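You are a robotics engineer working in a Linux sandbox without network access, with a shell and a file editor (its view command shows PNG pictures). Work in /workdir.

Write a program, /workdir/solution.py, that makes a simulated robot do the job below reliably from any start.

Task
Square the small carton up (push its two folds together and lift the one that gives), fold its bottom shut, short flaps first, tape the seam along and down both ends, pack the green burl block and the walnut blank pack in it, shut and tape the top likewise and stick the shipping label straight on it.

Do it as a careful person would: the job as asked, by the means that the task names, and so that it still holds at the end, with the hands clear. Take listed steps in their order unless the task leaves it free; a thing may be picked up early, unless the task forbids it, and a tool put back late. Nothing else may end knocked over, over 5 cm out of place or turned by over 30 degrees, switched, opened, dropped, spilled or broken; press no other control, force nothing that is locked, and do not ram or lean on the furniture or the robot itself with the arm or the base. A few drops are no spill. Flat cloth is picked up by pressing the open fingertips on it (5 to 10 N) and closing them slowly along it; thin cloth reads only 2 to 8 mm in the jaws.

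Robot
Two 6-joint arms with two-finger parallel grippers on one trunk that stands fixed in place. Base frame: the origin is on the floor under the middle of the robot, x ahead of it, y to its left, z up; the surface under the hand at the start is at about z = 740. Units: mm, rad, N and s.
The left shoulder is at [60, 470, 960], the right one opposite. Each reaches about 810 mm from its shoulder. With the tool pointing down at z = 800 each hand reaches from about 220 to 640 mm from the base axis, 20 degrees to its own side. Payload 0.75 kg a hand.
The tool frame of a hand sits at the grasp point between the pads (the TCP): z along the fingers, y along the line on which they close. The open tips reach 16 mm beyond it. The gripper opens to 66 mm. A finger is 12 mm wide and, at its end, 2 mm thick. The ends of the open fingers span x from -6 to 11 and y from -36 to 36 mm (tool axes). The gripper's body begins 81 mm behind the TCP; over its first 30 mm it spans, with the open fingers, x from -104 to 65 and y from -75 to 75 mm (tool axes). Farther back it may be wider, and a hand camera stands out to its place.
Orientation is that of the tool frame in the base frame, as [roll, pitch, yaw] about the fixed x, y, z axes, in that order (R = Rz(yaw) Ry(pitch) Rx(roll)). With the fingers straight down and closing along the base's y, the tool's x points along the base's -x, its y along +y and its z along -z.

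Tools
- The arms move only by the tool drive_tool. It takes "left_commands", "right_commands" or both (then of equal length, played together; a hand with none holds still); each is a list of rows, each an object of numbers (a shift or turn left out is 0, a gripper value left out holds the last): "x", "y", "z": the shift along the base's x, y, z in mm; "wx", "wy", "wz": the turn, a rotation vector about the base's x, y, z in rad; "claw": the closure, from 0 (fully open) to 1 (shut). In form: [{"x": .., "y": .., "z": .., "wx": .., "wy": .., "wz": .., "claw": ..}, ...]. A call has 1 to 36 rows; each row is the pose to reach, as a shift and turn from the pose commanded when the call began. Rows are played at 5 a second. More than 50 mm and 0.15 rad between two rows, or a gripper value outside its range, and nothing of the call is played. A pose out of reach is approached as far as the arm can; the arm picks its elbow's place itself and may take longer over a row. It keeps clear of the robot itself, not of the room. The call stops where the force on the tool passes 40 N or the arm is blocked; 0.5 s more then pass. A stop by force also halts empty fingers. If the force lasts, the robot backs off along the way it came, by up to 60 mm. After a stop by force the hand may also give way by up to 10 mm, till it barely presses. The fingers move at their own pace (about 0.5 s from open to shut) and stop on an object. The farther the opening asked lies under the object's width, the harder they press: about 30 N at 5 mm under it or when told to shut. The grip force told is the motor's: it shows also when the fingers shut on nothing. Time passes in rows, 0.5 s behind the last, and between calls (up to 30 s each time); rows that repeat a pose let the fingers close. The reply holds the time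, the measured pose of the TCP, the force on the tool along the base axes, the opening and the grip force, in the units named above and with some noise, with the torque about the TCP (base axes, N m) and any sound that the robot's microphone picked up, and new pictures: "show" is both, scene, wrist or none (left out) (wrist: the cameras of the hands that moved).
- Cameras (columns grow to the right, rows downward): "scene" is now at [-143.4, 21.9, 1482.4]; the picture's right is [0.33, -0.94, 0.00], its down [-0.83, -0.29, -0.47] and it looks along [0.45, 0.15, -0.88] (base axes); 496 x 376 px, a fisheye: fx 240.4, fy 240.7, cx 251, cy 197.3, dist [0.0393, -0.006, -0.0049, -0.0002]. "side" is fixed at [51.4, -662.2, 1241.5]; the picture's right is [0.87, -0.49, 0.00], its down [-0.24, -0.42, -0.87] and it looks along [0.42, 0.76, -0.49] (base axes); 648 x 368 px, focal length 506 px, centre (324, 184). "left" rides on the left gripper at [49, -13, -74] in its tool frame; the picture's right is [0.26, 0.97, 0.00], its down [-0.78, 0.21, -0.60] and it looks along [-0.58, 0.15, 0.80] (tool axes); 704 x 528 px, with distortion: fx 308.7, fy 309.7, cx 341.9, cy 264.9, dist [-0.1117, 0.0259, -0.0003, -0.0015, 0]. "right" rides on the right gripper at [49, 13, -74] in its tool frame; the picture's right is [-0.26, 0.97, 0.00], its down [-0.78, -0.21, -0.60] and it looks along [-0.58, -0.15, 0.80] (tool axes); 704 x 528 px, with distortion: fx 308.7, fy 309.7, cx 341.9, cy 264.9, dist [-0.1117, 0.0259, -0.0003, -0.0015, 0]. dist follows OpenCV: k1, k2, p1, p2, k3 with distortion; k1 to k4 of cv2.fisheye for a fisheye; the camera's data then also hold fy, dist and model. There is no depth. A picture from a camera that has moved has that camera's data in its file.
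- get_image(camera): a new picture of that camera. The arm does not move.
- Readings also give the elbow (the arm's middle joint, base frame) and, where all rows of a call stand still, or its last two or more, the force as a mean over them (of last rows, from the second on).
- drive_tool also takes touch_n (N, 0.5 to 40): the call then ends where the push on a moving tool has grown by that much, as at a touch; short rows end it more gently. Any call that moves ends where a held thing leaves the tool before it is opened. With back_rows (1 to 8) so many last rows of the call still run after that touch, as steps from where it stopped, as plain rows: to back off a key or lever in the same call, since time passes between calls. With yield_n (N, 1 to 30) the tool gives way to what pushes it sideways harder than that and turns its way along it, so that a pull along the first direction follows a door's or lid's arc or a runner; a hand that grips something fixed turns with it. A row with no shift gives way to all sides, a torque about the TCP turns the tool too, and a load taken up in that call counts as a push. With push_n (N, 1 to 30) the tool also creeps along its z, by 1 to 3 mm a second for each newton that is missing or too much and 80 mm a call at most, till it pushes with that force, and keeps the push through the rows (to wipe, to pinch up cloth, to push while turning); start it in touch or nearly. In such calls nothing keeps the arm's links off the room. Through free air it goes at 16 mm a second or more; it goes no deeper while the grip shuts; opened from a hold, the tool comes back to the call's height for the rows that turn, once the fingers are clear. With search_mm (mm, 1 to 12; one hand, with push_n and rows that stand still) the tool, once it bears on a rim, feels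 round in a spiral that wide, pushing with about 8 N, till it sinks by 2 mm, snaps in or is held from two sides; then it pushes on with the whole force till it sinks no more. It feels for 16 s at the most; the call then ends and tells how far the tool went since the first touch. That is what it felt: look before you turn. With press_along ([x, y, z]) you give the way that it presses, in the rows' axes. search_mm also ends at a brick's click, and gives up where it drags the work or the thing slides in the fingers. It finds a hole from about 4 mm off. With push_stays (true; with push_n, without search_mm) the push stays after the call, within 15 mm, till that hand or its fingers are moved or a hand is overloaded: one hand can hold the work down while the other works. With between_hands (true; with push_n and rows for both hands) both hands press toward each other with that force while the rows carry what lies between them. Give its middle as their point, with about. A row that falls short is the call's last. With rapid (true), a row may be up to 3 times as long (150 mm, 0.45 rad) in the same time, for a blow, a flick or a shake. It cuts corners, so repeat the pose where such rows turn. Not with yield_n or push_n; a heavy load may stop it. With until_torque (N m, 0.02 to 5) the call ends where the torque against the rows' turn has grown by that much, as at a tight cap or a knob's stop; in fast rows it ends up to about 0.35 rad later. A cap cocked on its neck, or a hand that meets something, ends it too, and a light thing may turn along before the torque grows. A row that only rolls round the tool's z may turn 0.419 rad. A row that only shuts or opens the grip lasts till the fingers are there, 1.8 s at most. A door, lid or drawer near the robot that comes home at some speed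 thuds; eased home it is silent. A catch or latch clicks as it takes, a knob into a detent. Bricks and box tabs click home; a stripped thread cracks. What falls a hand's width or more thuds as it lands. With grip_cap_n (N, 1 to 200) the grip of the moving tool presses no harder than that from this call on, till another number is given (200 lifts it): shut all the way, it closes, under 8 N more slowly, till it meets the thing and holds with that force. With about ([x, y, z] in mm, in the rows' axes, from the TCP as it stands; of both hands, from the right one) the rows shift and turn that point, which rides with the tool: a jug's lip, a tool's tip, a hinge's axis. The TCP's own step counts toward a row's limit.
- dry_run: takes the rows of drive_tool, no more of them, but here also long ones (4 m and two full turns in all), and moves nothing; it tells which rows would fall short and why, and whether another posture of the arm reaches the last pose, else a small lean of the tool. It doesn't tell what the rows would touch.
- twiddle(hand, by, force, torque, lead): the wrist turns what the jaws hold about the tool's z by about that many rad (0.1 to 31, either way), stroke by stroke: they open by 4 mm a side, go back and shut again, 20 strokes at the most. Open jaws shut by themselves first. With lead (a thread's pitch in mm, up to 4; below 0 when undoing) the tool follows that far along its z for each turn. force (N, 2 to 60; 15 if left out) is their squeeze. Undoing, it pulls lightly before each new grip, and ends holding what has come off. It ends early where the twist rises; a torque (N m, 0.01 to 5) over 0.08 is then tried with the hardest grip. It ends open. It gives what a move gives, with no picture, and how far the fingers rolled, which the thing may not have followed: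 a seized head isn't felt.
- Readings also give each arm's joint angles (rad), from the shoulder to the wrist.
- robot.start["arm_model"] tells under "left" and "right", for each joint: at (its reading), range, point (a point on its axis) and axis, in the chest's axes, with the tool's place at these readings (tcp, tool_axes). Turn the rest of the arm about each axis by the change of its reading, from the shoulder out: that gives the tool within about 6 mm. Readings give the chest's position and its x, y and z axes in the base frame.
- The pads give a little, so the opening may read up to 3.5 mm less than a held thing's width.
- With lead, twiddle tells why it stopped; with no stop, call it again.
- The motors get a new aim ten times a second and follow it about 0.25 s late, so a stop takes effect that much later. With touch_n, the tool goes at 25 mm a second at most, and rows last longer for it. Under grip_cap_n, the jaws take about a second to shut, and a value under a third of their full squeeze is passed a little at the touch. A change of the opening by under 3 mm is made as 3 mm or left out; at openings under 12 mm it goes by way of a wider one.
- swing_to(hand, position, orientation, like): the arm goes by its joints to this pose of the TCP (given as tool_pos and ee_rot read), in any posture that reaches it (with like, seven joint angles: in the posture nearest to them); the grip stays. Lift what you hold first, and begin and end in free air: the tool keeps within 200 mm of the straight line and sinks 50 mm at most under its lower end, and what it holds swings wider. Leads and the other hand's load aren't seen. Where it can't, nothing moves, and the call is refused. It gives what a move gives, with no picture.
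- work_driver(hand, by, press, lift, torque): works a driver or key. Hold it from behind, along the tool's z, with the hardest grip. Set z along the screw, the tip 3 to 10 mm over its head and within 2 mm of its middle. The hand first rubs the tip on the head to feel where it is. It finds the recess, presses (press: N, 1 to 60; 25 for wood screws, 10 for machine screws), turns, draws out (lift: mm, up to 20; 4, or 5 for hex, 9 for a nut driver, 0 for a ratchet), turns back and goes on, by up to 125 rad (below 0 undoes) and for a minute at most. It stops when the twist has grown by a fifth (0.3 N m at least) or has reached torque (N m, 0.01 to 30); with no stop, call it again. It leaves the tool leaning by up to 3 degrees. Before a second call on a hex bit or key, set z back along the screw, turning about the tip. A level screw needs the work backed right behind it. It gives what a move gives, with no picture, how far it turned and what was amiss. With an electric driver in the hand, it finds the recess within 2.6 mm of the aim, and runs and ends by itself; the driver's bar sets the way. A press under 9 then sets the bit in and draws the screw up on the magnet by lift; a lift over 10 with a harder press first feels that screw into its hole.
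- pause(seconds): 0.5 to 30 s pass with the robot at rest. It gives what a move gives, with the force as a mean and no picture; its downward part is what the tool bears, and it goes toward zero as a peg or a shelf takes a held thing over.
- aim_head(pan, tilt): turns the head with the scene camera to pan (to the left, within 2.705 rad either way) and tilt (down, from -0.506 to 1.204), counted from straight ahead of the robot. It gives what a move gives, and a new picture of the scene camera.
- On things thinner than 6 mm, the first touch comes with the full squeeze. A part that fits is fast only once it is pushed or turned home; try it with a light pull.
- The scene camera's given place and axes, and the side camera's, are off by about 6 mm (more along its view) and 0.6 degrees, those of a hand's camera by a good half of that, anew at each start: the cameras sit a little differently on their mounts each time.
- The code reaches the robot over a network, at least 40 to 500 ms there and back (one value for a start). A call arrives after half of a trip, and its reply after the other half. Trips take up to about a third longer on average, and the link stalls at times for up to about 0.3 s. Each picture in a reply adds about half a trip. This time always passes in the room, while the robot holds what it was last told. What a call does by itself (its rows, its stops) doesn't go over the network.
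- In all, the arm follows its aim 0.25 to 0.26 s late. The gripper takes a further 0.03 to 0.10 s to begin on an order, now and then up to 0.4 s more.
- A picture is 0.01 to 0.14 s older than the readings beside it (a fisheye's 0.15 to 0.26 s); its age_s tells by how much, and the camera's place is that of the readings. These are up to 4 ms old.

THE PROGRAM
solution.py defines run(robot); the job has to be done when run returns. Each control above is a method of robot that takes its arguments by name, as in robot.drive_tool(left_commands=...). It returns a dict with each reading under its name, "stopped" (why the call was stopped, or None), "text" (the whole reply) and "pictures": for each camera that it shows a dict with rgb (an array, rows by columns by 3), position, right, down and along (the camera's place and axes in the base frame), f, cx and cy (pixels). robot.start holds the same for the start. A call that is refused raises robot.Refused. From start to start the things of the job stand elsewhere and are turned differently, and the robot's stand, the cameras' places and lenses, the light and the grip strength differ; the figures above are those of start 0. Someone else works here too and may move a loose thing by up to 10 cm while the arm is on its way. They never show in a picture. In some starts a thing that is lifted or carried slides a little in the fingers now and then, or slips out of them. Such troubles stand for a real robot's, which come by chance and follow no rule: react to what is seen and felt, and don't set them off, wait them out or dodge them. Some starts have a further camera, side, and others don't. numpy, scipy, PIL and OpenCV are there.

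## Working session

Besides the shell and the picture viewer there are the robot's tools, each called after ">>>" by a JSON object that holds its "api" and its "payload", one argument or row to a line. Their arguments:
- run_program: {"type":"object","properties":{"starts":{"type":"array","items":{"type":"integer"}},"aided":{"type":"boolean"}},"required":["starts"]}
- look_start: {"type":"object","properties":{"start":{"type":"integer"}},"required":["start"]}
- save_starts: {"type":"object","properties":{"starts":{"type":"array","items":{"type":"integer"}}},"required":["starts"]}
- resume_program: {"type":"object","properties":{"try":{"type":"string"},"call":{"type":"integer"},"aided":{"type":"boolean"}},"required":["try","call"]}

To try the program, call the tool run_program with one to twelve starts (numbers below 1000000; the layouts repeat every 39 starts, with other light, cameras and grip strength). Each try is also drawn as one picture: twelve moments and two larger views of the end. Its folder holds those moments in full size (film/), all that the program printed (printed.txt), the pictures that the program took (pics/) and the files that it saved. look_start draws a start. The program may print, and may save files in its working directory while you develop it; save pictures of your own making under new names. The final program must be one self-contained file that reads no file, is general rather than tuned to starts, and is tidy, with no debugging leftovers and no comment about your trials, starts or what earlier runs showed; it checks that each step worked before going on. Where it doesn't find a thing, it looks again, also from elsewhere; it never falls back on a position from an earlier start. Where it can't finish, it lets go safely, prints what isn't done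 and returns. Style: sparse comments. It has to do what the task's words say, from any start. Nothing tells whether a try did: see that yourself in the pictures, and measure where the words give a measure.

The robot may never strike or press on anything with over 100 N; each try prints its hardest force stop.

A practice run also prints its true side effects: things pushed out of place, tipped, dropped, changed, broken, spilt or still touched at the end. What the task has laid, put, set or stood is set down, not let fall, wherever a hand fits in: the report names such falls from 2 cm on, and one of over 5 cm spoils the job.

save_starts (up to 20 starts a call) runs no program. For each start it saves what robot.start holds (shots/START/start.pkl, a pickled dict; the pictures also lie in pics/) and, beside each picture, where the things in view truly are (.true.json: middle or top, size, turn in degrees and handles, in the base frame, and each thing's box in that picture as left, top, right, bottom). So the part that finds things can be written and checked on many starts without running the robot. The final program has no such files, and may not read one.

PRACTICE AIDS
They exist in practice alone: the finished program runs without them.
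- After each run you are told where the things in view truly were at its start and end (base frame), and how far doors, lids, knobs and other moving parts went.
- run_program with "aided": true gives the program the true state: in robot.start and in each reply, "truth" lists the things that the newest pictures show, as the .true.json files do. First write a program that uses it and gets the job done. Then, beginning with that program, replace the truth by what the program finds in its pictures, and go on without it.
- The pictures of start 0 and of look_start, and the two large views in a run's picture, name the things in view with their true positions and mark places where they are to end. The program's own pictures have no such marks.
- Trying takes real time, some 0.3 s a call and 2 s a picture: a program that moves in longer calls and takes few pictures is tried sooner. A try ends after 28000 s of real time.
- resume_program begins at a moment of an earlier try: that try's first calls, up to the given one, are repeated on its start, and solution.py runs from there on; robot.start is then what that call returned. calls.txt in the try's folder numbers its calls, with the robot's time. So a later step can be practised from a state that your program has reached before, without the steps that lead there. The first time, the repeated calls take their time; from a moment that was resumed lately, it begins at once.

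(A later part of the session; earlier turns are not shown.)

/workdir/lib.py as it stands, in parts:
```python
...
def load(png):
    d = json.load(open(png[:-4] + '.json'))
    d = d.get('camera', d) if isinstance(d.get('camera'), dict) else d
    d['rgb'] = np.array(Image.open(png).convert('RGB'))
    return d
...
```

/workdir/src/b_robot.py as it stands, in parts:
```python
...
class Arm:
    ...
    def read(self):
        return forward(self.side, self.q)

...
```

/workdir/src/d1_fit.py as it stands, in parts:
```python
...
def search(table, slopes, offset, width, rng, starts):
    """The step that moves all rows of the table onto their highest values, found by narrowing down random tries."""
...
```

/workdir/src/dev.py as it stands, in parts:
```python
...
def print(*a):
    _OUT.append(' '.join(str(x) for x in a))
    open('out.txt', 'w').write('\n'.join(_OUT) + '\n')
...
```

```bash
cd /workdir && cat src/d2_eyes.py
```

```text
PLATFORM = np.array([(-242, -605, 833), (178, -605, 833), (178, 605, 833), (-242, 605, 833)], float)
WOOD, GREY, RED, ORANGE = vec(0, 0), vec(-0.18, 0.31), vec(0.83, 0.13), vec(0.26, -0.57)
BLOCKS = {"green burl block": (vec(120, 45, 34), vec(-0.75, -0.03), 0.2), "walnut blank pack": (vec(130, 44, 22), vec(0.23, -0.11), 0.07)}
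LABEL, LABEL_Z = vec(114, 76), 815.0
ROLL, ROLLER, ROLLER_R = vec(39, 8, 29), vec(141.5, -50.5, 29), 12.0
CELL = 4.0
ARM_SPREAD = vec(*np.radians([1, 1, 1, 3, 3, 3]), 8, 8, 5)


def grid(us, vs):
    return np.array([(u, v) for u in us for v in vs], float)


def ring(centre, r):
    a = np.linspace(0, 2 * math.pi, 10, endpoint=False)
    return np.column_stack([np.cos(a), np.sin(a)]) * r + centre


def on(T, points, z=0.0):
    return apply(T, np.column_stack([points, np.full(len(points), z)]))


def orange(colour):
    return like(colour, ORANGE, 0.2)


def white(colour):
    return like(colour, GREY, 0.15) * np.clip((colour.mean(-1) - 1.05) / 0.25, 0, 1)


def match(view, z, area, turns, marks, pad=70):
    """The place and turn at which a pattern shows best in a level plane, and how well (0 to 1).

    A mark holds a map over the picture, the points where it is high and those where it is low."""
    xs, ys = (np.arange(a - pad * CELL, b + pad * CELL, CELL) for a, b in area)
    px = view.project(np.stack([*np.meshgrid(xs, ys, indexing="ij"), np.full((len(xs), len(ys)), z)], -1))
    maps = [view.sample(m.astype(np.float32), px) for m, _, _ in marks]
    best = (-1.0,)
    for yaw in turns:
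        def mean(m, points):
            cells = np.rint(np.reshape(points, (-1, 2)) @ rz(math.radians(yaw))[:2, :2].T / CELL).astype(int) + pad
            return sum(m[i:i + len(xs) - 2 * pad, j:j + len(ys) - 2 * pad] for i, j in cells) / max(len(cells), 1)

        score = np.prod([np.clip(mean(m, high) - mean(m, low), 0, 1) + 0.1 for m, (_, high, low) in zip(maps, marks)], 0)
        i, j = np.unravel_index(score.argmax(), score.shape)
        best = max(best, (score[i, j] ** (1 / len(marks)) - 0.1, xs[i + pad], ys[j + pad], yaw))
    return best[1:], best[0]


def find_table_edge(view):
    xs, ys = np.arange(200, 400, 2.0), np.arange(-600, 200, 10.0)
    colour = np.median(view.sample(view.image, view.project(np.stack([*np.meshgrid(xs, ys, indexing="ij"), np.full((len(xs), len(ys)), TABLE)], -1))), 1)
    return xs[np.argmax((like(colour, WOOD, 0.1) > 0.5) & (colour.mean(1) > 0.78))]


def block_model(name):
    """A model is a pair: what gives its edges at a pose, and what tells whether two colours may meet at one."""
    size, shade, width = BLOCKS[name]
    hx, hy, h = size / (2, 2, 1)

    def edges(T):
        posts = [pieces(*apply(T, [(s * hx, t * hy, 0), (s * hx, t * hy, h)]), 1) for s, t in grid((-1, 1), (-1, 1))]
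        return np.vstack([rectangle(T, hx, hy, (5, 2, 5, 2), z) for z in (0, h)] + posts), 1, [(T @ pose(h / 2 * Z), size / 2 - 1)]

    def gate(a, b):
        return np.max([like(a, shade, width * 1.5), like(b, shade, width * 1.5), np.abs(like(a, WOOD, 0.1) - like(b, WOOD, 0.1))], 0) * 0.5

    return edges, gate


def label_model():
    return lambda T: (rectangle(T, *LABEL / 2, (6, 4, 6, 4)), 1, []), lambda a, b: np.clip(white(b) - white(a), 0, 1) * 0.3


def gun_model():
    def edges(T):
        roll, hub = [circle(T, ROLL + z * Z, 54, 12) for z in (-24, 24)], circle(T, ROLL + 25 * Z, 38, 10)
        handle = [rectangle(T @ pose((-87, -17, 29)), 66, 11, (4, 0, 4, 1), z) for z in (-12, 12)]
        solids = [(T @ pose(ROLL, rot(Z, t)), vec(49, 19, 23)) for t in (0, 45, 90, 135)] + [(T @ pose((-87, -17, 29)), vec(65, 10, 11))]
        return np.vstack([*roll, hub, *handle]), 1, solids

    return edges, lambda a, b: np.max([like(c, shade, 0.2) for c in (a, b) for shade in (RED, ORANGE)], 0) * 0.3


def untaped(a, b):
    return np.maximum(orange(a), orange(b)) < 0.4


def card_colour(a, b):
    return np.maximum(like(a, WOOD, 0.12), like(b, WOOD, 0.12)) * untaped(a, b)


def seam_model():
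    def edges(T):
        return np.vstack([rectangle(T @ pose((0, s * FLAP / 2, CARD)), LONG / 2 - 3, FLAP / 2 - 0.5, (12, 6, 12, 6)) for s in (1, -1)]), 1, []

    return edges, lambda a, b: like(b, WOOD, 0.12) * np.clip(b.mean(-1) * 3 - 1.6, 0, 1) * untaped(a, b)


def flat_model():
    hx, left, right = DEEP / 2 + FLAP, LONG / 2, -LONG / 2 - SHORT
    half = np.array([(DEEP / 2, right, 12), (DEEP / 2, right + 3, 12), (hx, right + 3, 12), (hx, left - SHORT, 12),
                     (hx, left - SHORT, CARD), (hx, left - 3, CARD), (hx, left - 3, 7), (DEEP / 2, left - 3, 7), (DEEP / 2, left, 7)])
    counts = [0, 3, 8, 0, 5, 0, 3, 0]
    edges = outline(np.vstack([half, half[::-1] * (-1, 1, 1)]), counts + [4] + counts[::-1] + [4])
    return lambda T: (apply(T, edges), 1, []), lambda a, b: like(b, WOOD, 0.1) * (b.mean(-1) > a.mean(-1)) * 1.5


def finger_model(side):
    """The outline of the open fingers as the hand's own camera sees it."""
    lines = [(((x, 33 * s, -40), (-2, 33 * s, 12)), ((10.2, 38 * s, 10), (16, 52 * s, -20))) for s, x in ((SIGN[side], -5.7), (-SIGN[side], -13.1))]
    edges = np.vstack([pieces(*line, 6) for pair in lines for line in pair])
    return lambda T: (apply(T, edges), 1, []), lambda a, b: (np.minimum(a, b).mean(-1) < 0.45) * (np.maximum(a, b).mean(-1) > 0.4) * 0.3


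def fit_level(view, model, guess, z, least, spread=(5, 5, 5)):
    x, found = view.fit(lambda x: model[0](placed(*x[:2], z, x[2])), guess, spread, model[1])
    return placed(*x[:2], z, x[2]) if found > least else None


def find_block(view, name, floor, area=((200, 640), (-350, 520))):
    size, shade, width = BLOCKS[name]
    own, light = like(view.image, shade, width) * (view.image.mean(2) > 0.3), white(view.image)
    ends = grid(size[0] / 2 - vec(32, 20, 8), (-12, 0, 12))
    guess, score = match(view, floor + size[2], area, range(-90, 90, 10),
                         [(own, ends, []), (own, -ends, []), (light, grid((-10, 0, 10), (-12, 0, 12)), grid((-10, 10), (-34, 34)))], 20)
    return fit_level(view, block_model(name), guess, floor, 0.25) if score > 0.35 else None


def block_seen_at(view, name, A):
    size, shade, width = BLOCKS[name]
    end = grid(size[0] / 2 - vec(22, 14, 6), (-15, 0, 15))
    shares = [view.shows(on(A, s * end, size[2]), lambda colour: like(colour, shade, 1.6 * width) * (like(colour, WOOD, 0.08) < 0.5)) for s in (1, -1)]
    note('   block shows', I(np.array(shares) * 100))
    return min(shares) > 0.6


def find_label(view):
    light = white(view.image)
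    dark = like(view.image, GREY, 0.12) * (view.image.mean(2) < 0.9)
    hx, hy = LABEL / 2
    side = grid((-20, 0, 20, 40), (hy + 9,))
    guess, score = match(view, LABEL_Z, ((380, 760), (-200, 450)), range(-70, 71, 5),
                         [(light, grid((-50, -25, 0, 25, 50), (-32, 0, 32)), []), (dark, side, []), (dark, side * (1, -1), []), (dark, grid((hx + 12,), (-25, 0, 25)), [])], 24)
    return fit_level(view, label_model(), guess, LABEL_Z, 0.4) if score > 0.35 else None


def prism(points, *heights):
    return np.vstack([on(np.eye(4), np.array(points, float), z) for z in heights])


# The gun lies on its side plate; after a fall it may stand on its belly, back or head, or lie on its other side.
GUN_RESTS = [pose(z * Z, rot(Y, -pitch) @ rot(X, roll)) @ pose(-29 * Z)
             for z, pitch, roll in ((29, 0, 0), (45.6, 6.7, 90), (49, 20.5, -90), (87, -48, -90), (29, 0, 180))]
HANDLE, REEL = prism(grid((-150, -25), (-25, -9)), 18, 41), prism(ring(ROLL[:2], 53), 7, 52)
NOSE = prism([(70, -36), (137, -61), (150, -53)], 8, 50)
PLATE = prism([(-38, 25), (-38, -30), (148, -52), (140, -28), (50, 25)], 1)
HUBS = [prism(ring(ROLL[:2], 36), z) for z in (4, 54)]


def gun_cover(view, A, colours):
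    """For the gun's red and for its orange parts at A: how many pixels are in sight, and how many of them have that colour."""
    eye = apply(inv(A), view.T[:3, 3])
    groups = [[(HANDLE, 1)], [(REEL, 2), (HUBS[int(eye[2] > 29)], 1)], [(NOSE, 2)]]
    parts = sum(sorted(groups, key=lambda group: -np.linalg.norm(group[0][0].mean(0) - eye)), []) + [(PLATE, 0)] * int(eye[2] < 0)
    px = view.project(apply(A, np.vstack([points for points, _ in parts]))).clip(-999, 1999)
    drawn = np.zeros(view.hidden.shape, np.uint8)
    for part, (_, k) in zip(np.split(px, np.cumsum([len(points) for points, _ in parts])), parts):
        cv2.fillConvexPoly(drawn, cv2.convexHull(np.int32(part * 8)), k, shift=3)
    x, y, w, h = cv2.boundingRect(drawn)
    at = np.s_[y:y + h, x:x + w]
    masks = [(drawn[at] == k) & (view.hidden[at] == 0) for k in (1, 2)]
    return np.array([(mask.sum(), colour[at][mask].sum()) for mask, colour in zip(masks, colours)])


def gun_colours(view):
    """Where the picture is red and where it shows tape, which its sheen may pale."""
    red = like(view.image, RED, 0.28) > 0.3
    pale = (tint(view.image)[..., 0] > 0.08) & (view.image.mean(2) > 0.8) & ~ndimage.maximum_filter(red, 7)
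    return red, ndimage.binary_closing(red | pale | (orange(view.image) > 0.3), np.ones((7, 7))) & ~red


def climb(score, x, steps):
    """The best score near x and its place, found by ever shorter steps."""
    top = score(x), tuple(x)
    for step in steps:
        while (new := max((score(p), tuple(p)) for p in top[1] + step * np.vstack([np.eye(len(x)), -np.eye(len(x))])))[0] > top[0]:
            top = new
    return top


def find_gun(view):
    colours, disc = gun_colours(view), np.vstack([ring((0, 0), r) for r in (15, 35, 55)])
    (*middle, _), score = match(view, TABLE + 40, ((200, 900), (-980, 60)), [0], [(colour > view.hidden, disc, []) for colour in colours], 15)
    eye = view.T[:3, 3]

    def at(x, rest):
        return placed(*x[:2], TABLE, x[2]) @ rest

    def gain(rest):
        return lambda x: gun_cover(view, at(x, rest), colours).sum(0) @ (-0.5, 1)

    fits = []
    for rest in GUN_RESTS if score > 0.08 else ():
        p = middle + (eye[:2] - middle) * (apply(rest, 29 * Z)[2] - 30) / (eye[2] - TABLE)
        starts = sorted(((*(p + d), yaw) for d in grid(*[(-36, -12, 12, 36)] * 2) for yaw in range(-180, 180, 20)), key=gain(rest))
        fits += [(*climb(gain(rest), x, (10, 4, 1.5)), rest) for x in starts[-3:]]
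    if fits:
        _, guess, rest = max(fits, key=lambda fit: fit[0])
        seen, right = gun_cover(view, at(guess, rest), colours).sum(0)
        edges, gate = gun_model()
        x, found = view.fit(lambda x: edges(at(x, rest)), guess, (4, 4, 3), gate)
        note('   gun', I([max(f[0] for f in fits[k:k + 3]) for k in (0, 3, 6, 9, 12)]), I(100 * right / (seen + 1)), '%.2f' % found, I(at(x, rest)[:2, 3]), '%d' % x[2])
        return at(x, rest) if found > 0.15 and right > 0.58 * seen + 20 else None


def gun_seen_at(view, A):
    seen, red = gun_cover(view, A, gun_colours(view))[0]
    note('   gun shows', seen, red)
    return red > 0.55 * seen


def tape_shares(view, box):
    """How much of the far end, of the seam and of the near end is seen to be taped."""
    ends = [[(s * (LONG / 2 + CARD), y, z) for y in (-8, 0, 8) for z in (-12, -24, -36, -48)] for s in (1, -1)]
    seam = [(x, y, CARD) for x in range(-100, 101, 10) for y in (-7, 7)]
    return [view.shows(apply(box.rim, points), orange) for points in (ends[0], seam, ends[1])]


def find_flat(view):
    """The frame of the flat carton: under the middle of the wall that lies on the table, y toward the left fold."""
    woody = like(view.image, WOOD, 0.15) > 0.5
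    light = np.where(woody, np.clip(np.log(view.image.mean(2) + 0.01) + 2 * tint(view.image)[..., 0], -0.2, 0.3), 0) * 6
    hx, left, right = DEEP / 2 + FLAP, LONG / 2, -LONG / 2 - SHORT
    xs, ys, band = np.linspace(-hx + 12, hx - 12, 10), np.linspace(right + 12, left - 12, 14), vec(7, 14, 30)
    marks = [(light, grid(part, y - s * band), grid(part, y + s * band)) for y, s in ((left, 1), (right, -1)) for part in np.split(xs, 2)]
    marks += [(light, grid(hx - band, ys), grid(hx + band, ys)), (light, grid(2.5 * band - hx, ys), grid(-hx - band, ys))]
    guess, score = match(view, TABLE + 7, ((280, 600), (-400, 120)), np.arange(-60, 61, 2.5), marks, 82)
    return fit_level(view, flat_model(), guess, TABLE, 0.4, (5, 5, 2)) if score > 0.2 else None


def find_carton(view, box, spread=(16, 16, 6), walls=8, flaps=8):
    """The carton near its expected state, and how well its edges were found."""
    spread = np.concatenate([spread, [walls, 1], np.broadcast_to(flaps, 4)])
    x, found = view.fit(lambda x: Carton(box.stance, x).edges(), box.state, spread, card_colour)
    box = Carton(box.stance, x)
    return box, found + (0.15 * tape_shares(view, box)[1] if box.flaps.min() > 70 else 0)


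def find_seam(view, B):
    """Where the rim B seems to be for the hand that rests on it."""
    edges, gate = seam_model()
    x, found = view.fit(lambda x: edges(nudged(B, x, -56 * X)), np.zeros(6), (7, 3.5, 3, 1, 0.7, 0.8), gate)
    note('   close', x, '%.2f' % found)
    return nudged(B, x, -56 * X) if found > 0.5 else B


def drum(T, centre, r, eye, n):
    """The outline of a 48 mm wide drum on the gun as it is seen from eye."""
    d = apply(inv(T), eye) - centre
    a = math.atan2(d[1], d[0]) + np.linspace(-1, 1, n + 1) * math.acos(r / np.linalg.norm(d[:2]))
    arc = centre + r * np.column_stack([np.cos(a), np.sin(a), 0 * a])
    return outline(apply(T, np.vstack([arc - 24 * Z, arc[::-1] + 24 * Z])), ([1] * n + [4]) * 2)


def sight_gun(view, T, box):
    """The pose of the held gun, which is expected at T."""
    eye, solid = view.T[:3, 3], [(box.frame, vec(LONG, SHORT, DEEP + 2 * CARD) / 2)]

    def model(x):
        W = nudged(T, x, ROLLER)
        edges = np.vstack([drum(W, ROLL, 54, eye, 8), drum(W, ROLLER, ROLLER_R, eye, 3), *(pieces(*apply(W, [(78, -32, z), (130, -58, z)]), 3) for z in (5, 53))])
        return edges, np.ones(len(edges)), solid + [(W @ pose(ROLL), vec(38, 38, 22)), (W @ pose((104, -42, 29), rot(Z, -27)), vec(36, 1, 22))]

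    def cover(x):
        W = nudged(T, x, ROLLER)
        inner, outer = (view.sample(tape, view.project(apply(W, [[(u, -50, z) for u in range(20, 150, 12) for z in zs]]))).mean() for zs in ((10, 29, 48), (-4, 62)))
        return inner - outer

    tape = orange(view.image).astype(np.float32)
    start = max((vec(u, 0, z, 0, turn, 0) for u in range(-30, 31, 10) for z in range(-60, 61, 6) for turn in range(-20, 21, 5)), key=cover)
    x, found = view.fit(model, start * (0.5, 1, 1, 1, 1, 1), (12, 4, 5, 1.5, 4, 1.5), lambda a, b: np.abs(like(a, ORANGE, 0.25) - like(b, ORANGE, 0.25)) * 0.5)
    return nudged(T, x * (1, 0, 1, 0, 1, 0), ROLLER) if found > 0.4 else None


def table_shade(view):
    spots = on(np.eye(4), grid(range(310, 540, 8), range(-700, 200, 8)), TABLE)
    colours = view.sample(view.image, view.project(spots[None]))[0]
    colours = colours[colours.mean(1) > 0.6 * np.percentile(colours.mean(1), 90)]
    unburnt = colours[colours[:, 0] <= max(1.54, np.percentile(colours[:, 0], 10))]
    return np.median(unburnt / unburnt[:, 1:2], 0) * np.median(colours[:, 1])


class Eyes:
    def __init__(self, rig):
        self.rig, self.mount, self.head_known, self.shades = rig, np.eye(4), False, {}
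        self.told_mounts = {arm.side: inv(arm.raw) @ Camera(rig.picture(arm.side)).T for arm in (rig.left, rig.right)}
        self.hand_mounts = dict(self.told_mounts)

    def view(self, picture):
        """The head's picture with the robot blanked out."""
        view = View(picture, self.mount)
        view.balance(table_shade(view))
        arms = np.zeros(view.hidden.shape, np.uint8)
        for arm in (self.rig.left, self.rig.right):
            _, elbow, wrist = forward(arm.side, arm.q, True)
            p, r = arm.balls(arm.q)
            links = np.vstack([np.linspace(shoulder(arm.side), elbow, 9), np.linspace(elbow, wrist, 9)])
            for c, size in zip(np.vstack([p, links]), np.append(r + 22, [55] * 18)):
                cv2.circle(arms, tuple(map(int, view.project(c))), int(size * view.K[0, 0] / np.linalg.norm(c - view.T[:3, 3])) + 1, 1, -1)
        grey = (tint(view.image)[..., 1] > 0.15) & (view.image.mean(2) < 1.1) | (view.image.mean(2) < 0.25)
        view.hidden = ((arms > 0) & grey | (ndimage.maximum_filter(view.rgb.max(2), 3) < 12)).astype(np.float32)
        if self.head_known:
            cv2.fillPoly(view.hidden, [np.rint(view.project(outline(PLATFORM + 2 * X, (10, 30, 10, 30))[:, 0])).astype(np.int32)], 1)
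        return view

    def hand_view(self, arm):
        """A hand's picture at half size, with the fingers blanked out."""
        picture = self.rig.picture(arm.side)
        half = {k: picture[k] / 2 - 0.25 * (k[0] == "c") for k in ("f", "fy", "cx", "cy")}
        view = View({**picture, **half, "rgb": cv2.resize(picture["rgb"], None, fx=0.5, fy=0.5, interpolation=cv2.INTER_AREA)})
        view.q = arm.joints_at(view.T @ inv(self.told_mounts[arm.side]))
        view.T = forward(arm.side, view.q) @ self.hand_mounts[arm.side]
        if arm.side not in self.shades:
            self.shades[arm.side] = 0.94 * table_shade(view)
        view.balance(self.shades[arm.side])
        dark = (view.image.mean(2) < 0.45) & (like(view.image, GREY / 2, 0.2) > 0.3)
        view.hidden = ndimage.maximum_filter(ndimage.minimum_filter(dark, 7), 7).astype(np.float32)
        return view

    def held_gun(self, T, box):
        """While the left hand holds the flaps down, its camera looks along the seam at the gun."""
        view = self.hand_view(self.rig.left)
        view.T = box.rim @ inv(find_seam(view, box.rim)) @ view.T
        return sight_gun(view, T, box)

    def calibrate_head(self, picture):
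        """Find how the head camera sits on its mount from the outline of the robot's own platform."""
        view, edges = self.view(picture), outline(PLATFORM, (10, 30, 10, 30))
        shade = np.median(view.sample(view.image, view.project(pieces((100, -300, 833), (100, 300, 833), 30))).reshape(-1, 3), 0)

        def gate(a, b):
            level = np.exp(-(np.log(b.mean(-1) / shade.mean() + 1e-3) / 0.5) ** 4)
            return level * like(b, tint(shade), 0.07) * np.clip((tint(b) - tint(a))[..., 1] / 0.06, 0, 1)

        x, found = view.locate((lambda T: (apply(T, edges), 1, []), gate), np.eye(4), (4, 4, 7, 0.5, 0.5, 0.5))
        self.mount, self.head_known = nudged(self.mount, x), found > 0.6

    def calibrate_arm(self, side, views, marks):
        """Find the errors of an arm and its camera from its views of things at known places, the first of them the flat carton."""
        def tool(view, x):
            return forward(side, view.q, error=x[:9] * ARM_SPREAD) @ pose(R=from_rotvec(x[9:] * 0.006))

        nudges = []
        for view in views:
            hidden, view.hidden = view.hidden, 0 * view.hidden
            nudges.append(view.locate(finger_model(side), forward(side, view.q), (2, 2, 3.5, 0.3, 0.3, 0.3))[0])
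            view.hidden = hidden
        mount, x = nudged(self.hand_mounts[side], np.median(nudges, 0)), np.zeros(12)
        wrist, seen = apply(inv(mount), -HAND * Z), {}
        for view in views:
            nudge, found = view.locate(*marks[0], (7, 7, 7, 3, 3, 3), wrist)
            view.T = nudged(view.T, nudge, wrist)
            if found > 0.5:
                seen[view] = view.sightings(*marks[0], 2)
        for loss in ("soft_l1", "cauchy", "cauchy"):
            x = least_squares(lambda x: np.concatenate([v.misses(tool(v, x) @ mount, s) for v, s in seen.items()] + [x]), x, loss=loss, f_scale=0.7).x
            for view in views:
                view.T = tool(view, x) @ mount
                seen[view] = np.vstack([view.sightings(*mark) for mark in marks])
        agreeing = [np.sum(np.abs(v.misses(v.T, s)) < 0.7) for v, s in seen.items()]
        note('  calibrated', side, np.degrees(x[:6] * ARM_SPREAD[:6]), x[6:9] * ARM_SPREAD[6:], np.median(nudges, 0)[:3], I(agreeing), I([len(s) for s in seen.values()]))
        if sum(n > 15 for n in agreeing) < 3:
            raise Failed(f"the {side} hand's camera doesn't find the carton")
        errors[side], self.hand_mounts[side] = x[:9] * ARM_SPREAD, pose(R=from_rotvec(x[9:] * 0.006)) @ mount
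```

```bash
cd /workdir && cat > q74.py <<'E'
import pickle,sys,glob,numpy as np
for d in sorted(glob.glob('runs/%s*'%sys.argv[1])):
    L=pickle.load(open(d+'/log.pkl','rb'))
    for i,e in enumerate(L):
        r=e['reply']
        if 'left the tool' in (r.get('stopped') or ''):
            p=[x for x in L[:i] if 'left_tool_pos' in x['reply']][-1]['reply']
            s='left' if 'left hand' in r['stopped'] else 'right'
            print(d[5:],e['n'],s,'rows',len(e['args'].get(s+'_commands',[])),r['stopped'][8:18],'before g%.1f F%.1f'%(p[s+'_finger_gap'],p[s+'_grasp_force']),'after g%.1f F%.1f'%(r[s+'_finger_gap'],r[s+'_grasp_force']),'z %d->%d'%(p[s+'_tool_pos'][2],r[s+'_tool_pos'][2]),[v for k,v in r.items() if 'heard' in k])
E
python3 q74.py 093; python3 q74.py 092; python3 q74.py 088; python3 - <<'E'
import pickle
L=pickle.load(open('/workdir/runs/093_start24/log.pkl','rb'))
for e in L:
    if e['n']==339: print(e['reply']['text'][:900])
E
grep -B3 -A3 "isn't in the hand" runs/093_start0/out.txt runs/093_start4/out.txt -h | cut -c1-170
```

```text
093_start1 104 right rows 6 in row 6 ( before g42.2 F8.4 after g40.6 F2.2 z 889->867 []
093_start10 101 right rows 6 in row 6 ( before g42.4 F13.7 after g40.8 F1.7 z 887->862 []
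093_start19 100 right rows 6 in row 3 ( before g41.4 F11.2 after g40.7 F2.7 z 895->887 []
093_start24 135 right rows 6 in row 6 ( before g41.6 F8.9 after g40.3 F1.7 z 893->870 []
093_start24 339 left rows 4 in row 4 ( before g44.6 F32.9 after g0.0 F23.0 z 770->878 []
093_start24 350 left rows 4 in row 4 ( before g44.6 F32.0 after g0.0 F23.5 z 770->876 []
093_start24 378 left rows 4 in row 4 ( before g43.2 F33.2 after g0.0 F25.9 z 761->868 []
093_start26 117 right rows 6 in row 6 ( before g41.4 F9.4 after g40.7 F1.1 z 891->868 []
093_start27 89 right rows 6 in row 4 ( before g41.6 F9.7 after g41.2 F3.0 z 894->883 []
093_start27 297 right rows 20 in row 16  before g21.6 F33.0 after g0.0 F22.5 z 775->830 []
093_start27 450 left rows 10 in row 6 ( before g43.5 F32.7 after g0.0 F25.9 z 867->923 ['thud']
093_start28 95 right rows 6 in row 4 ( before g41.9 F9.5 after g41.0 F2.2 z 897->887 []
093_start30 101 right rows 6 in row 4 ( before g42.2 F10.3 after g40.5 F2.0 z 897->885 []
093_start4 108 right rows 6 in row 4 ( before g41.5 F8.9 after g40.6 F1.1 z 886->875 []
093_start4 372 left rows 4 in row 4 ( before g43.4 F33.4 after g0.0 F23.0 z 757->868 []
093_start6 112 right rows 6 in row 6 ( before g42.8 F9.9 after g40.9 F1.2 z 893->869 []
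093_start7 102 right rows 6 in row 6 ( before g42.4 F6.8 after g40.6 F1.0 z 893->866 []
093_start7 160 right rows 12 in row 6 ( before g21.8 F31.9 after g0.0 F23.8 z 770->854 []
092_start1 101 right rows 6 in row 6 ( before g41.9 F8.5 after g40.3 F2.1 z 890->869 []
092_start10 99 right rows 6 in row 6 ( before g42.1 F10.6 after g41.1 F1.5 z 888->865 []
092_start13 109 right rows 6 in row 6 ( before g43.0 F11.9 after g40.1 F0.7 z 891->865 []
092_start13 434 right rows 8 in row 4 ( before g21.8 F22.9 after g0.0 F17.0 z 1110->1000 ['thud']
092_start15 98 right rows 6 in row 6 ( before g42.0 F9.9 after g40.2 F1.2 z 903->873 []
092_start17 352 right rows 14 in row 1 ( before g0.0 F17.8 after g0.0 F22.9 z 967->966 []
092_start19 99 right rows 6 in row 6 ( before g42.0 F10.5 after g40.3 F1.2 z 896->870 []
092_start21 94 right rows 6 in row 4 ( before g41.8 F9.4 after g39.7 F1.9 z 896->884 []
092_start4 102 right rows 6 in row 4 ( before g41.5 F13.0 after g41.3 F3.0 z 886->876 []
092_start6 111 right rows 6 in row 6 ( before g42.8 F9.3 after g40.9 F1.0 z 893->870 []
092_start8 173 right rows 10 in row 5 ( before g21.7 F32.4 after g0.0 F26.2 z 925->974 []
088_start12 110 right rows 6 in row 4 ( before g41.8 F9.3 after g40.6 F1.3 z 893->883 []
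088_start20 83 right rows 6 in row 4 ( before g42.3 F9.5 after g39.4 F2.4 z 892->884 []
088_start22 117 right rows 6 in row 6 ( before g42.6 F11.2 after g40.7 F1.3 z 903->873 []
088_start22 219 right rows 16 in row 16  before g22.0 F25.3 after g0.0 F19.9 z 1162->1127 ['thud']
088_start23 84 right rows 6 in row 6 ( before g42.9 F10.4 after g40.3 F1.1 z 894->869 []
088_start27 143 right rows 19 in row 1 ( before g22.5 F2.8 after g0.0 F24.6 z 1099->1102 ['thud']
088_start29 84 right rows 6 in row 6 ( before g42.2 F9.2 after g40.7 F0.7 z 895->871 []
088_start32 92 right rows 6 in row 3 ( before g41.8 F10.1 after g38.0 F2.5 z 894->885 []
088_start32 153 right rows 10 in row 10  before g21.8 F27.3 after g0.0 F20.6 z 920->1102 ['thud']
088_start35 120 right rows 6 in row 4 ( before g40.9 F9.7 after g38.6 F1.8 z 894->884 []
088_start35 181 right rows 12 in row 5 ( before g21.8 F32.5 after g0.0 F25.9 z 768->845 []
088_start35 362 right rows 20 in row 14  before g21.6 F33.1 after g0.0 F25.7 z 1094->1074 ['thud']
088_start35 404 right rows 12 in row 11  before g21.6 F32.9 after g0.0 F26.0 z 767->909 []
time_s: 699.8
left_tool_pos: [317.0, 166.8, 878.2]
left_ee_rot: [-3.091, 0.471, -0.211]
left_contact_force: [0.7, -0.5, -0.4]
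left_moment: [-0.02, -0.04, -0.01]
left_finger_gap: 0.0
left_grasp_force: 23.0
left_joint angles: [0.77, 0.548, 0.0, 1.468, 0.197, 1.559, -2.642]
left_elbow: [209.0, 326.0, 1185.1]
right_tool_pos: [372.1, -287.6, 885.0]
right_ee_rot: [2.515, -0.337, -2.998]
right_contact_force: [0.8, 0.1, -0.1]
right_moment: [-0.06, 0.03, 0.0]
right_finger_gap: 2.6
right_grasp_force: 20.2
right_joint angles: [0.192, 0.332, 0.0, 1.911, 0.675, 1.278, -0.171]
right_elbow: [210.9, -441.0, 1223.8]
left joints allow a turn about the tool's z of: [0.349, -5.585]
chest position: [0.1, -0.1, 959.9]
chest axes: [[1.0, 0.0, 0.0], [0.0, 1.0, 0.0], [0.0, 0.0, 1.0]]
head pan, tilt: [-0.099, 0.799]
stops so far: 2
stopped in row 4 (left hand): the held thing left the tool; the commanded pose is 
[307 t629] walnu [453 296 740] y-74 true [454 294 751] y-75 t0;
[308 t629] walnu [453 296 740] y-75 true [454 294 751] y-75 t0;
   block shows [100 100]
  retry: the block isn't in the hand
[315 t645] walnu [384 286 740] y-78 true [384 287 751] y-79 t0;
   block shows [56 67]
[319 t656] walnu [384 287 740] y-78 true [384 287 751] y-79 t0;
--
[34 t70] green [339 54 740] y91 true [338 53 757] y-88 t0; walnu [362 192 740] y-14 true [360 191 751] y165 t0;
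[35 t70] green [338 55 740] y-87 true [338 53 757] y-88 t0; walnu [362 193 740] y-14 true [360 191 751] y165 t0;
   block shows [100 100]
  retry: the block isn't in the hand
[42 t92] green [304 108 740] y-87 true [303 106 757] y-88 t0; walnu [362 192 740] y-14 true [360 191 751] y165 t0;
   block shows [100 100]
[47 t106] lifted L [282 138 879] g44 [283 107 861] y-89 t1 [360 191 751] y165 t0
```

```bash
cd /workdir && sed -n '/== 4 /,/== 5/p' runs/093_start24/out.txt | cut -c1-190 | head -40; grep -n "FAILED" runs/093_start24/out.txt | cut -c1-60; grep -n "^==" runs/093_start24/out.txt | head -7
```

```text
== 4 fold the bottom shut: call 156 t=315
[159 t327] flap | L e[1 0 -8] F[2 -1 -1] g50 | R e[0 -1 -2] F[-1 -1 1] g3 
[161 t331] see flaps [351 -117 -24 90 0 3 -3 -4 2] 0.78 true flaps [353 -116 -23 92 1 0 0 0 0]
[164 t334] see flaps [348 -119 -24 91 0 0 -4 -2 3] 0.78 true flaps [352 -119 -23 92 0 0 0 0 0]
[169 t362] short140 | L e[10 1 7] F[10 -5 8] g35 | R e[-3 6 10] F[-12 2 17] g33 flaps [349 -113 -23 92 -1 -2 145 -1 144]
[172 t370] see flaps [344 -114 -24 92 0 -2 86 -2 87] 0.75 true flaps [346 -115 -23 92 0 -2 88 -1 87]
     slack -6.0+4.2 F [3 -4 13] -6.0+5.5 F [4 4 8]
     slack -1.8+0.2 F [0 1 19] -0.5+0.5 F [-1 0 15]
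[176 t377] long90 | L e[3 -1 0] F[0 1 19] g28 | R e[2 -1 -1] F[-1 0 15] g29 flaps [348 -118 -27 91 -1 90 90 90 90]
[177 t377] see flaps [343 -124 -31 87 0 90 90 88 90] 0.72 true flaps [348 -118 -27 91 -1 90 90 90 90]
     slack -6.0+3.8 F [0 3 22]
     slack -2.2+0.3 F [-1 4 27]
== 5 tape the bottom: call 184 t=391
23:  FAILED: stopped in row 31 (right hand): the arm was blo
28:  FAILED: stopped in row 31 (right hand): the arm was blo
1:== 0 look the table over: call 2 t=0
7:== 1 make room: call 33 t=59
16:== 2 square the carton up: call 47 t=84
44:== 3 stand it on end: call 147 t=292
49:== 4 fold the bottom shut: call 156 t=315
61:== 5 tape the bottom: call 184 t=391
147:== 6 turn it over: call 312 t=626
```

```bash
cd /workdir && sed -n 1,48p runs/093_start24/out.txt | grep -v slack | cut -c1-170; python3 - <<'E'
import pickle
L=pickle.load(open('/workdir/runs/093_start24/log.pkl','rb'))
for e in L:
    if 'blocked' in (e['reply'].get('stopped') or ''): print(e['n'],e['reply']['text'][:1300]); break
E
```

```text
== 0 look the table over: call 2 t=0
   gun [290 96 68 62 65] 92 0.81 [568 -425] -6
[10 t9] green [365 160 740] y-12 true [365 160 757] y169 t0; walnu [409 303 740] y-39 true [410 302 751] y-39 t0;
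[11 t9] see lying [407 -51 38 2 0 0 0 0 0] 1.00 true ?
  calibrated left [-0.9  0.3 -0.3  2.6  0.  -1.3] [-1.1  3.2  3.8] [ 0.5 -0.1 -1.1] [28 30 39 39 48] [33 41 48 50 60]
  calibrated right [ 0.4  0.3 -0.4  0.6 -0.7 -4.7] [ 0.8 -4.6  0.7] [-2.1 -0.1  4.7] [66 58 52 33 68] [77 62 67 35 85]
== 1 make room: call 33 t=59
[34 t59] green [365 160 740] y-12 true [365 160 757] y169 t0; walnu [409 304 740] y-39 true [410 302 751] y-39 t0;
   gun [288 95 64 62 66] 92 0.82 [567 -425] -6
  spot [ 356.  -217.2] parking [ 480. -570.] -125
   gun [290 94 65 65 68] 92 0.82 [567 -424] -6
   gun [290 100 65 64 67] 92 0.82 [567 -424] -6
   gun shows 3913 3840
  turn_gun from [567 -424 740] -6 1.0 comfort 0.30
   gun [322 146 10 60 198] 88 0.82 [476 -573] -123
== 2 square the carton up: call 47 t=84
[48 t84] see lying [407 -50 38 2 0 0 0 0 0] 1.00 true ?
[56 t106] see lying [357 -217 4 2 0 2 -2 -2 0] 0.79 true lying [357 -216 4 2 0 0 0 0 0]
[57 t106] see lying [358 -216 4 2 0 0 0 0 0] 1.00 true lying [357 -216 4 2 0 0 0 0 0]
  [68] STOPPED stopped in row 31 (right hand): the arm was blocked (hand on something
  FAILED: stopped in row 31 (right hand): the arm was blocked (hand on something outside); the commanded pose is now the measured one
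[76 t144] see lying [353 -205 2 1 0 1 -1 -2 0] 0.80 true lying [352 -203 3 2 0 0 -1 0 0]
[77 t144] see lying [354 -203 2 2 0 0 0 0 0] 1.00 true lying [352 -203 3 2 0 0 -1 0 0]
[78 t144] green [365 159 740] y-12 true [365 160 757] y169 t0; walnu [410 304 740] y-39 true [410 302 751] y-39 t0;
  [89] STOPPED stopped in row 31 (right hand): the arm was blocked (hand on something
  FAILED: stopped in row 31 (right hand): the arm was blocked (hand on something outside); the commanded pose is now the measured one
[97 t187] see lying [350 -191 1 2 0 1 0 1 0] 0.82 true lying [348 -189 1 2 0 0 0 0 0]
[98 t187] see lying [351 -189 1 2 0 0 0 0 0] 1.00 true lying [348 -189 1 2 0 0 0 0 0]
[99 t187] green [365 160 740] y-12 true [365 160 757] y169 t0; walnu [410 304 740] y-39 true [410 302 751] y-39 t0;
[107 t211] see lying [357 -217 0 1 0 1 -1 -2 0] 0.78 true lying [356 -215 -1 2 0 0 0 0 0]
[108 t211] see lying [356 -215 0 2 0 0 0 0 0] 1.00 true lying [356 -215 -1 2 0 0 0 0 0]
[118 t234] arc | L e[-3 2 0] F[2 8 7] g14 | R e[5 6 7] F[-1 -9 8] g12 lying [357 -203 0 53 0 0 0 0 0]
[124 t244] see lying [359 -202 0 16 0 0 -2 -1 0] 0.83 true lying [357 -201 0 17 0 0 0 0 0]
[129 t261] raised | L e[-1 3 0] F[2 3 7] g40 | R e[-3 7 -1] F[-2 -2 0] g40 lying [354 -187 -1 98 0 0 0 0 0]
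[133 t265] pinned | L e[-1 3 0] F[1 6 6] g40 | R e[-4 6 1] F[-2 -5 22] g42 lying [354 -188 -1 100 0 0 0 0 0]
[134 t268] alone | L e[3 2 11] F[2 -1 -2] g40 | R e[-4 7 1] F[0 2 19] g42 lying [354 -188 -1 100 0 0 0 0 0]
  [135] STOPPED stopped in row 6 (right hand): the held thing left the tool; the comma
[142 t282] over 140 | L e[3 2 11] F[1 0 0] g40 | R e[4 5 11] F[-3 -8 21] g40 lying [363 -179 -1 135 0 0 0 0 0]
[147 t292] see lying [359 -189 -1 85 0 0 -1 -1 1] 0.86 true lying [358 -191 -1 86 0 0 0 0 0]
== 3 stand it on end: call 147 t=292
[151 t306] squeezed | L e[3 1 -3] F[0 16 1] g50 | R e[6 -3 -1] F[-1 -14 2] g51 
[152 t307] up | L e[5 1 -1] F[3 14 -3] g50 | R e[3 -2 -2] F[2 -16 -2] g50 lying [359 -198 -2 91 0 0 0 0 0]
[153 t311] turned | L e[2 -1 10] F[-2 19 2] g50 | R e[3 -6 -2] F[-2 -17 0] g50 flaps [372 -142 -91 90 51 0 0 0 0]
[156 t315] see flaps [372 -140 -90 90 0 1 -3 -2 -1] 0.81 true flaps [373 -140 -91 90 0 0 0 0 0]
68 time_s: 129.7
left_tool_pos: [339.3, -79.5, 752.3]
left_ee_rot: [-3.123, -0.422, -1.532]
left_contact_force: [-0.8, 1.6, 1.7]
left_moment: [0.05, 0.0, 0.04]
left_finger_gap: 14.2
left_grasp_force: 0.1
left_joint angles: [1.044, 0.963, 0.0, 1.122, 0.279, 0.688, 2.473]
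left_elbow: [201.1, 228.1, 1082.0]
right_tool_pos: [377.4, -443.5, 878.7]
right_ee_rot: [-3.128, 0.017, -1.614]
right_contact_force: [0.6, 0.0, 0.1]
right_moment: [0.0, 0.02, -0.02]
right_finger_gap: 13.9
right_grasp_force: 0.1
right_joint angles: [0.073, 0.049, 0.0, 2.159, 0.017, 0.92, -1.466]
right_elbow: [134.0, -464.9, 1257.1]
left joints allow a turn about the tool's z of: [5.411, -0.524]
right joints allow a turn about the tool's z of: [4.538, -1.571]
chest position: [0.1, 0.0, 959.9]
chest axes: [[1.0, 0.0001, 0.0], [-0.0001, 1.0, 0.0], [0.0, 0.0, 1.0]]
head pan, tilt: [-0.099, 0.799]
stops so far: 1
stopped in row 31 (right hand): the arm was blocked (hand on something outside); the commanded pose is now the measured one
```

```bash
cd /workdir && for s in 7 24 10 27; do echo "## $s"; sed -n '/== 10 /,/== 11/p' runs/093_start$s/out.txt | grep -v slack | sed 's/| R e[^g]*g[0-9]*//' | cut -c1-150; done; ls shots | head -3; ls shots/100 shots/100/pics
```

```text
## 7
== 10 stick the label on: call 449 t=1034
[450 t1034] see ottom [360 -89 -34 91 1 89 90 90 91] 0.71 true ?
[454 t1049] at label | L e[1 0 -1] F[-2 0 1] g43  [547 206 815] y-115 t0
[455 t1051] pinched | L e[7 1 8] F[-4 4 7] g0  [550 201 826] y-121 t3
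[456 t1055] lifted | L e[1 1 -2] F[2 0 -2] g0  [470 238 910] y-123 t44
[460 t1072] over | L e[1 -2 -1] F[0 -1 1] g0  [344 -123 930] y-132 t48
[461 t1076] laid | L e[2 -3 7] F[-2 4 8] g0  [344 -125 855] y-131 t4
[465 t1084] pinned | L e[2 -3 7] F[1 0 6] g0  [344 -125 855] y-131 t3
[468 t1089] let go | L e[0 0 -9] F[0 -3 -2] g14  [343 -121 849] y-131 t2
[481 t1114] see ottom [360 -88 -34 90 1 88 90 90 91] 0.65 true ?
  label [1 -9] -1.9
== 11 put the tape gun back: call 482 t=1114
## 24
== 10 stick the label on: call 484 t=1007
[485 t1007] see ottom [364 -89 -34 89 0 90 91 89 90] 0.73 true ?
[489 t1020] at label | L e[1 1 -1] F[-3 1 1] g43  [554 204 815] y-118 t0
[490 t1022] pinched | L e[6 2 7] F[-3 3 7] g1  [558 199 825] y-124 t0
[491 t1025] lifted | L e[1 0 -2] F[2 0 0] g0  [480 237 911] y-127 t45
[495 t1042] over | L e[0 0 -2] F[0 0 1] g0  [345 -121 930] y-133 t48
[496 t1046] laid | L e[1 -2 6] F[-1 3 6] g0  [345 -122 855] y-133 t2
[500 t1052] pinned | L e[1 -2 6] F[2 0 5] g0  [345 -122 855] y-133 t1
[503 t1057] let go | L e[-1 -1 -7] F[1 -2 -2] g14  [343 -120 847] y-133 t0
[516 t1080] see ottom [363 -90 -34 88 0 89 91 89 90] 0.69 true ?
  label [-1 -6] -7.5
== 11 put the tape gun back: call 517 t=1080
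## 10
== 10 stick the label on: call 441 t=952
[442 t952] see ottom [359 -90 -31 89 1 91 90 89 90] 0.72 true ?
[451 t972] see ottom [369 -181 -33 90 0 89 90 89 90] 0.72 true ?
[453 t981] at label | L e[-1 1 -4] F[-3 4 1] g42  [546 31 815] y-62 t0
[454 t983] pinched | L e[2 0 6] F[-7 8 12] g2  [554 31 833] y-63 t2
[455 t987] lifted | L e[-1 0 -17] F[0 1 -2] g0  [469 -8 895] y-66 t51
[459 t994] over | L e[0 0 -19] F[3 -7 0] g0  [353 -214 922] y-129 t52
[460 t998] laid | L e[3 -3 10] F[-2 3 8] g0  [351 -212 858] y-129 t5
[464 t1004] pinned | L e[3 -3 10] F[1 2 7] g0  [351 -212 858] y-129 t5
[467 t1009] let go | L e[1 3 -14] F[1 -3 -1] g14  [348 -209 847] y-129 t4
[477 t1029] see ottom [369 -181 -33 90 1 89 90 88 90] 0.69 true ?
  label [-4 -4] -5.4
== 11 put the tape gun back: call 478 t=1029
## 27
== 10 stick the label on: call 559 t=1244
[560 t1244] see ottom [365 -85 -29 92 1 90 90 90 90] 0.72 true ?
[563 t1252] at label | L e[0 0 -2] F[-2 2 1] g43  [527 123 815] y-61 t0
[564 t1254] pinched | L e[4 -1 9] F[-8 6 12] g0  [532 122 829] y-65 t6
[565 t1258] lifted | L e[-1 0 -10] F[0 0 -2] g0  [452 87 902] y-66 t51
[568 t1264] over | L e[-2 0 -2] F[0 0 2] g0  [351 -119 941] y-124 t54
[569 t1268] laid | L e[1 -3 8] F[-2 4 8] g0  [350 -119 859] y-124 t7
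[573 t1275] pinned | L e[1 -3 8] F[0 3 7] g0  [350 -119 859] y-123 t7
[576 t1280] let go | L e[-1 1 -7] F[0 -2 0] g14  [347 -116 847] y-123 t2
[589 t1304] see ottom [364 -85 -29 92 2 89 90 89 90] 0.68 true ?
  label [-1 -4] -4.8
== 11 put the tape gun back: call 590 t=1304
0
1
10
shots/100:
pics
start.pkl

shots/100/pics:
000_left.json
000_left.png
000_left.true.json
000_right.json
000_right.png
000_right.true.json
000_scene.json
000_scene.png
000_scene.true.json
000_side.json
000_side.png
000_side.true.json
```

```bash
cd /workdir && cat > q75.py <<'E'
import glob,re,sys
for pat in sys.argv[1:]:
  for d in sorted(glob.glob('runs/%s*'%pat)):
    t=open(d+'/out.txt').read()
    if '== 10 ' not in t: continue
    t=t.split('== 10 ')[1]; o=[]
    for k in ('at label','pinched','lifted','over','laid','let go'):
        m=re.search(r'\] %s \| L e(\[.*?\]) F(\[.*?\]).*?  (\[[-\d ]*\]) y(-?\d+) t(-?\d+)'%k,t)
        if m: o.append('%s%s y%s t%s'%(m[2] if k=='pinched' else '',m[3] if k in('at label','pinched') else '',m[4],m[5]))
    m=re.search(r'  label (.*)',t); c=re.findall(r'see ottom \[\S+ \S+ (\S+)',t)
    print(d[5:].replace('start',''),' | '.join(o),'| c',c[-1],'|',m and m[1])
E
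python3 q75.py 088 092 093
```

```text
088_12  | c -33 | [0 0] 0.0
088_14  | c -31 | [-9 2] 0.1
088_22  | c -32 | [2 -4] -2.2
088_23  | c -34 | [-2 0] 0.5
088_29  | c -32 | [-4 0] 0.1
088_35  | c -38 | [-2 0] 0.0
088_9  | c -33 | [-5 -7] 1.2
092_10  | c -42 | None
092_13  | c -31 | [-1 -9] -6.3
092_15  | c -34 | [-7 -3] -4.5
092_17  | c -32 | [-4 -5] -0.1
092_21  | c -33 | [-5 4] 1.7
092_8  | c -33 | [-2 0] -1.0
093_0  | c -32 | [-7 -4] -0.1
093_1  | c -34 | [-4 2] 0.1
093_10  | c -33 | [-4 -4] -5.4
093_19  | c -31 | [-7 -2] -0.1
093_24  | c -34 | [-1 -6] -7.5
093_26  | c -33 | [-6 -1] -1.1
093_27  | c -29 | [-1 -4] -4.8
093_28  | c -34 | [-6 0] 0.0
093_30  | c -34 | [-5 -5] -3.4
093_4  | c -34 | [-5 0] 1.8
093_6  | c -35 | [-5 0] 0.1
093_7  | c -34 | [1 -9] -1.9
```

```bash
cd /workdir && sed -i 's/(\\\[\[-\\d \]\*\\\]) y/(\\[[^]]*\\]) y/' q75.py && grep -m2 -E "at label|pinched" runs/093_start0/out.txt && python3 - <<'E'
s=open('/workdir/q75.py').read()
s=s.replace(r".*?  (\[",r".*?g\d+ (\[")
open('/workdir/q75.py','w').write(s)
E
python3 q75.py 088 092 093
```

```text
[439 t899] at label | L e[0 0 -1] F[-2 1 0] g43 | R e[-2 2 2] F[1 0 1] g66 [547 231 815] y-90 t0
[440 t901] pinched | L e[3 0 4] F[-9 5 9] g0 | R e[-2 2 2] F[2 1 2] g66 [549 231 825] y-90 t0
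088_12 [505 190 815] y-90 t0 | [-8 7 13][507 190 824] y-90 t0 |  y-90 t45 |  y-122 t45 |  y-122 t0 |  y-122 t0 | c -33 | [0 0] 0.0
088_14 [575 227 815] y-88 t0 | [-6 1 8][578 227 825] y-88 t0 |  y-87 t44 |  y-122 t45 |  y-122 t1 |  y-121 t0 | c -31 | [-9 2] 0.1
088_22 [494 61 815] y-93 t0 | [-7 6 8][496 58 822] y-92 t3 |  y-94 t44 |  y-125 t44 |  y-124 t6 |  y-124 t4 | c -32 | [2 -4] -2.2
088_23 [575 149 815] y-106 t0 | [-8 6 10][578 149 825] y-106 t0 |  y-106 t44 |  y-123 t45 |  y-123 t0 |  y-123 t0 | c -34 | [-2 0] 0.5
088_29 [555 140 815] y-96 t0 | [-6 4 9][558 139 825] y-96 t0 |  y-96 t44 |  y-122 t45 |  y-122 t0 |  y-122 t0 | c -32 | [-4 0] 0.1
088_35 [513 1 815] y-117 t0 | [-6 4 7][516 0 825] y-117 t0 |  y-117 t44 |  y-128 t45 |  y-128 t0 |  y-128 t0 | c -38 | [-2 0] 0.0
088_9 [635 156 815] y-78 t0 | [-5 4 8][638 156 825] y-78 t0 |  y-78 t45 |  y-122 t45 |  y-121 t0 |  y-121 t0 | c -33 | [-5 -7] 1.2
092_10 [546 31 815] y-62 t0 | [-5 0 20][546 31 815] y-62 t0 |  y-62 t0 |  y-62 t0 |  y-62 t0 |  y-62 t0 | c -42 | None
092_13 [562 233 815] y-112 t0 | [-2 2 5][566 228 826] y-119 t1 |  y-121 t44 |  y-129 t45 |  y-129 t2 |  y-129 t0 | c -31 | [-1 -9] -6.3
092_15 [511 251 815] y-114 t0 | [-8 5 10][514 248 826] y-118 t5 |  y-119 t43 |  y-129 t45 |  y-129 t5 |  y-129 t0 | c -34 | [-7 -3] -4.5
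092_17 [556 78 815] y-92 t0 | [-7 7 10][558 78 825] y-92 t0 |  y-91 t44 |  y-123 t45 |  y-122 t1 |  y-122 t0 | c -32 | [-4 -5] -0.1
092_21 [514 223 815] y-88 t0 | [-5 4 8][516 223 825] y-87 t0 |  y-86 t43 |  y-121 t44 |  y-121 t1 |  y-121 t0 | c -33 | [-5 4] 1.7
092_8 [555 190 815] y-90 t0 | [-7 5 11][557 190 825] y-89 t0 |  y-88 t45 |  y-124 t45 |  y-125 t1 |  y-125 t0 | c -33 | [-2 0] -1.0
093_0 [547 231 815] y-90 t0 | [-9 5 9][549 231 825] y-90 t0 |  y-90 t45 |  y-122 t45 |  y-122 t0 |  y-122 t0 | c -32 | [-7 -4] -0.1
093_1 [505 140 815] y-90 t0 | [-6 4 11][507 140 825] y-90 t0 |  y-89 t44 |  y-123 t45 |  y-123 t1 |  y-123 t1 | c -34 | [-4 2] 0.1
093_10 [546 31 815] y-62 t0 | [-7 8 12][554 31 833] y-63 t2 |  y-66 t51 |  y-129 t52 |  y-129 t5 |  y-129 t4 | c -33 | [-4 -4] -5.4
093_19 [561 112 815] y-110 t0 | [-1 1 4][564 110 825] y-109 t0 |  y-109 t44 |  y-121 t46 |  y-121 t0 |  y-121 t0 | c -31 | [-7 -2] -0.1
093_24 [554 204 815] y-118 t0 | [-3 3 7][558 199 825] y-124 t0 |  y-127 t45 |  y-133 t48 |  y-133 t2 |  y-133 t0 | c -34 | [-1 -6] -7.5
093_26 [519 173 815] y-100 t0 | [-6 5 9][522 172 825] y-100 t0 |  y-100 t44 |  y-123 t46 |  y-123 t1 |  y-123 t0 | c -33 | [-6 -1] -1.1
093_27 [527 123 815] y-61 t0 | [-8 6 12][532 122 829] y-65 t6 |  y-66 t51 |  y-124 t54 |  y-124 t7 |  y-123 t2 | c -29 | [-1 -4] -4.8
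093_28 [555 140 815] y-90 t0 | [-7 6 9][558 140 825] y-90 t0 |  y-89 t45 |  y-123 t45 |  y-123 t0 |  y-123 t0 | c -34 | [-6 0] 0.0
093_30 [548 -20 815] y-88 t0 | [-3 6 8][552 -22 827] y-91 t5 |  y-92 t46 |  y-129 t49 |  y-128 t5 |  y-128 t2 | c -34 | [-5 -5] -3.4
093_4 [555 140 815] y-90 t0 | [-4 3 7][558 140 825] y-89 t0 |  y-89 t44 |  y-123 t46 |  y-122 t0 |  y-122 t0 | c -34 | [-5 0] 1.8
093_6 [589 170 815] y-93 t0 | [-3 2 7][591 170 825] y-92 t0 |  y-92 t44 |  y-124 t46 |  y-124 t1 |  y-124 t1 | c -35 | [-5 0] 0.1
093_7 [547 206 815] y-115 t0 | [-4 4 7][550 201 826] y-121 t3 |  y-123 t44 |  y-132 t48 |  y-131 t4 |  y-131 t2 | c -34 | [1 -9] -1.9
```

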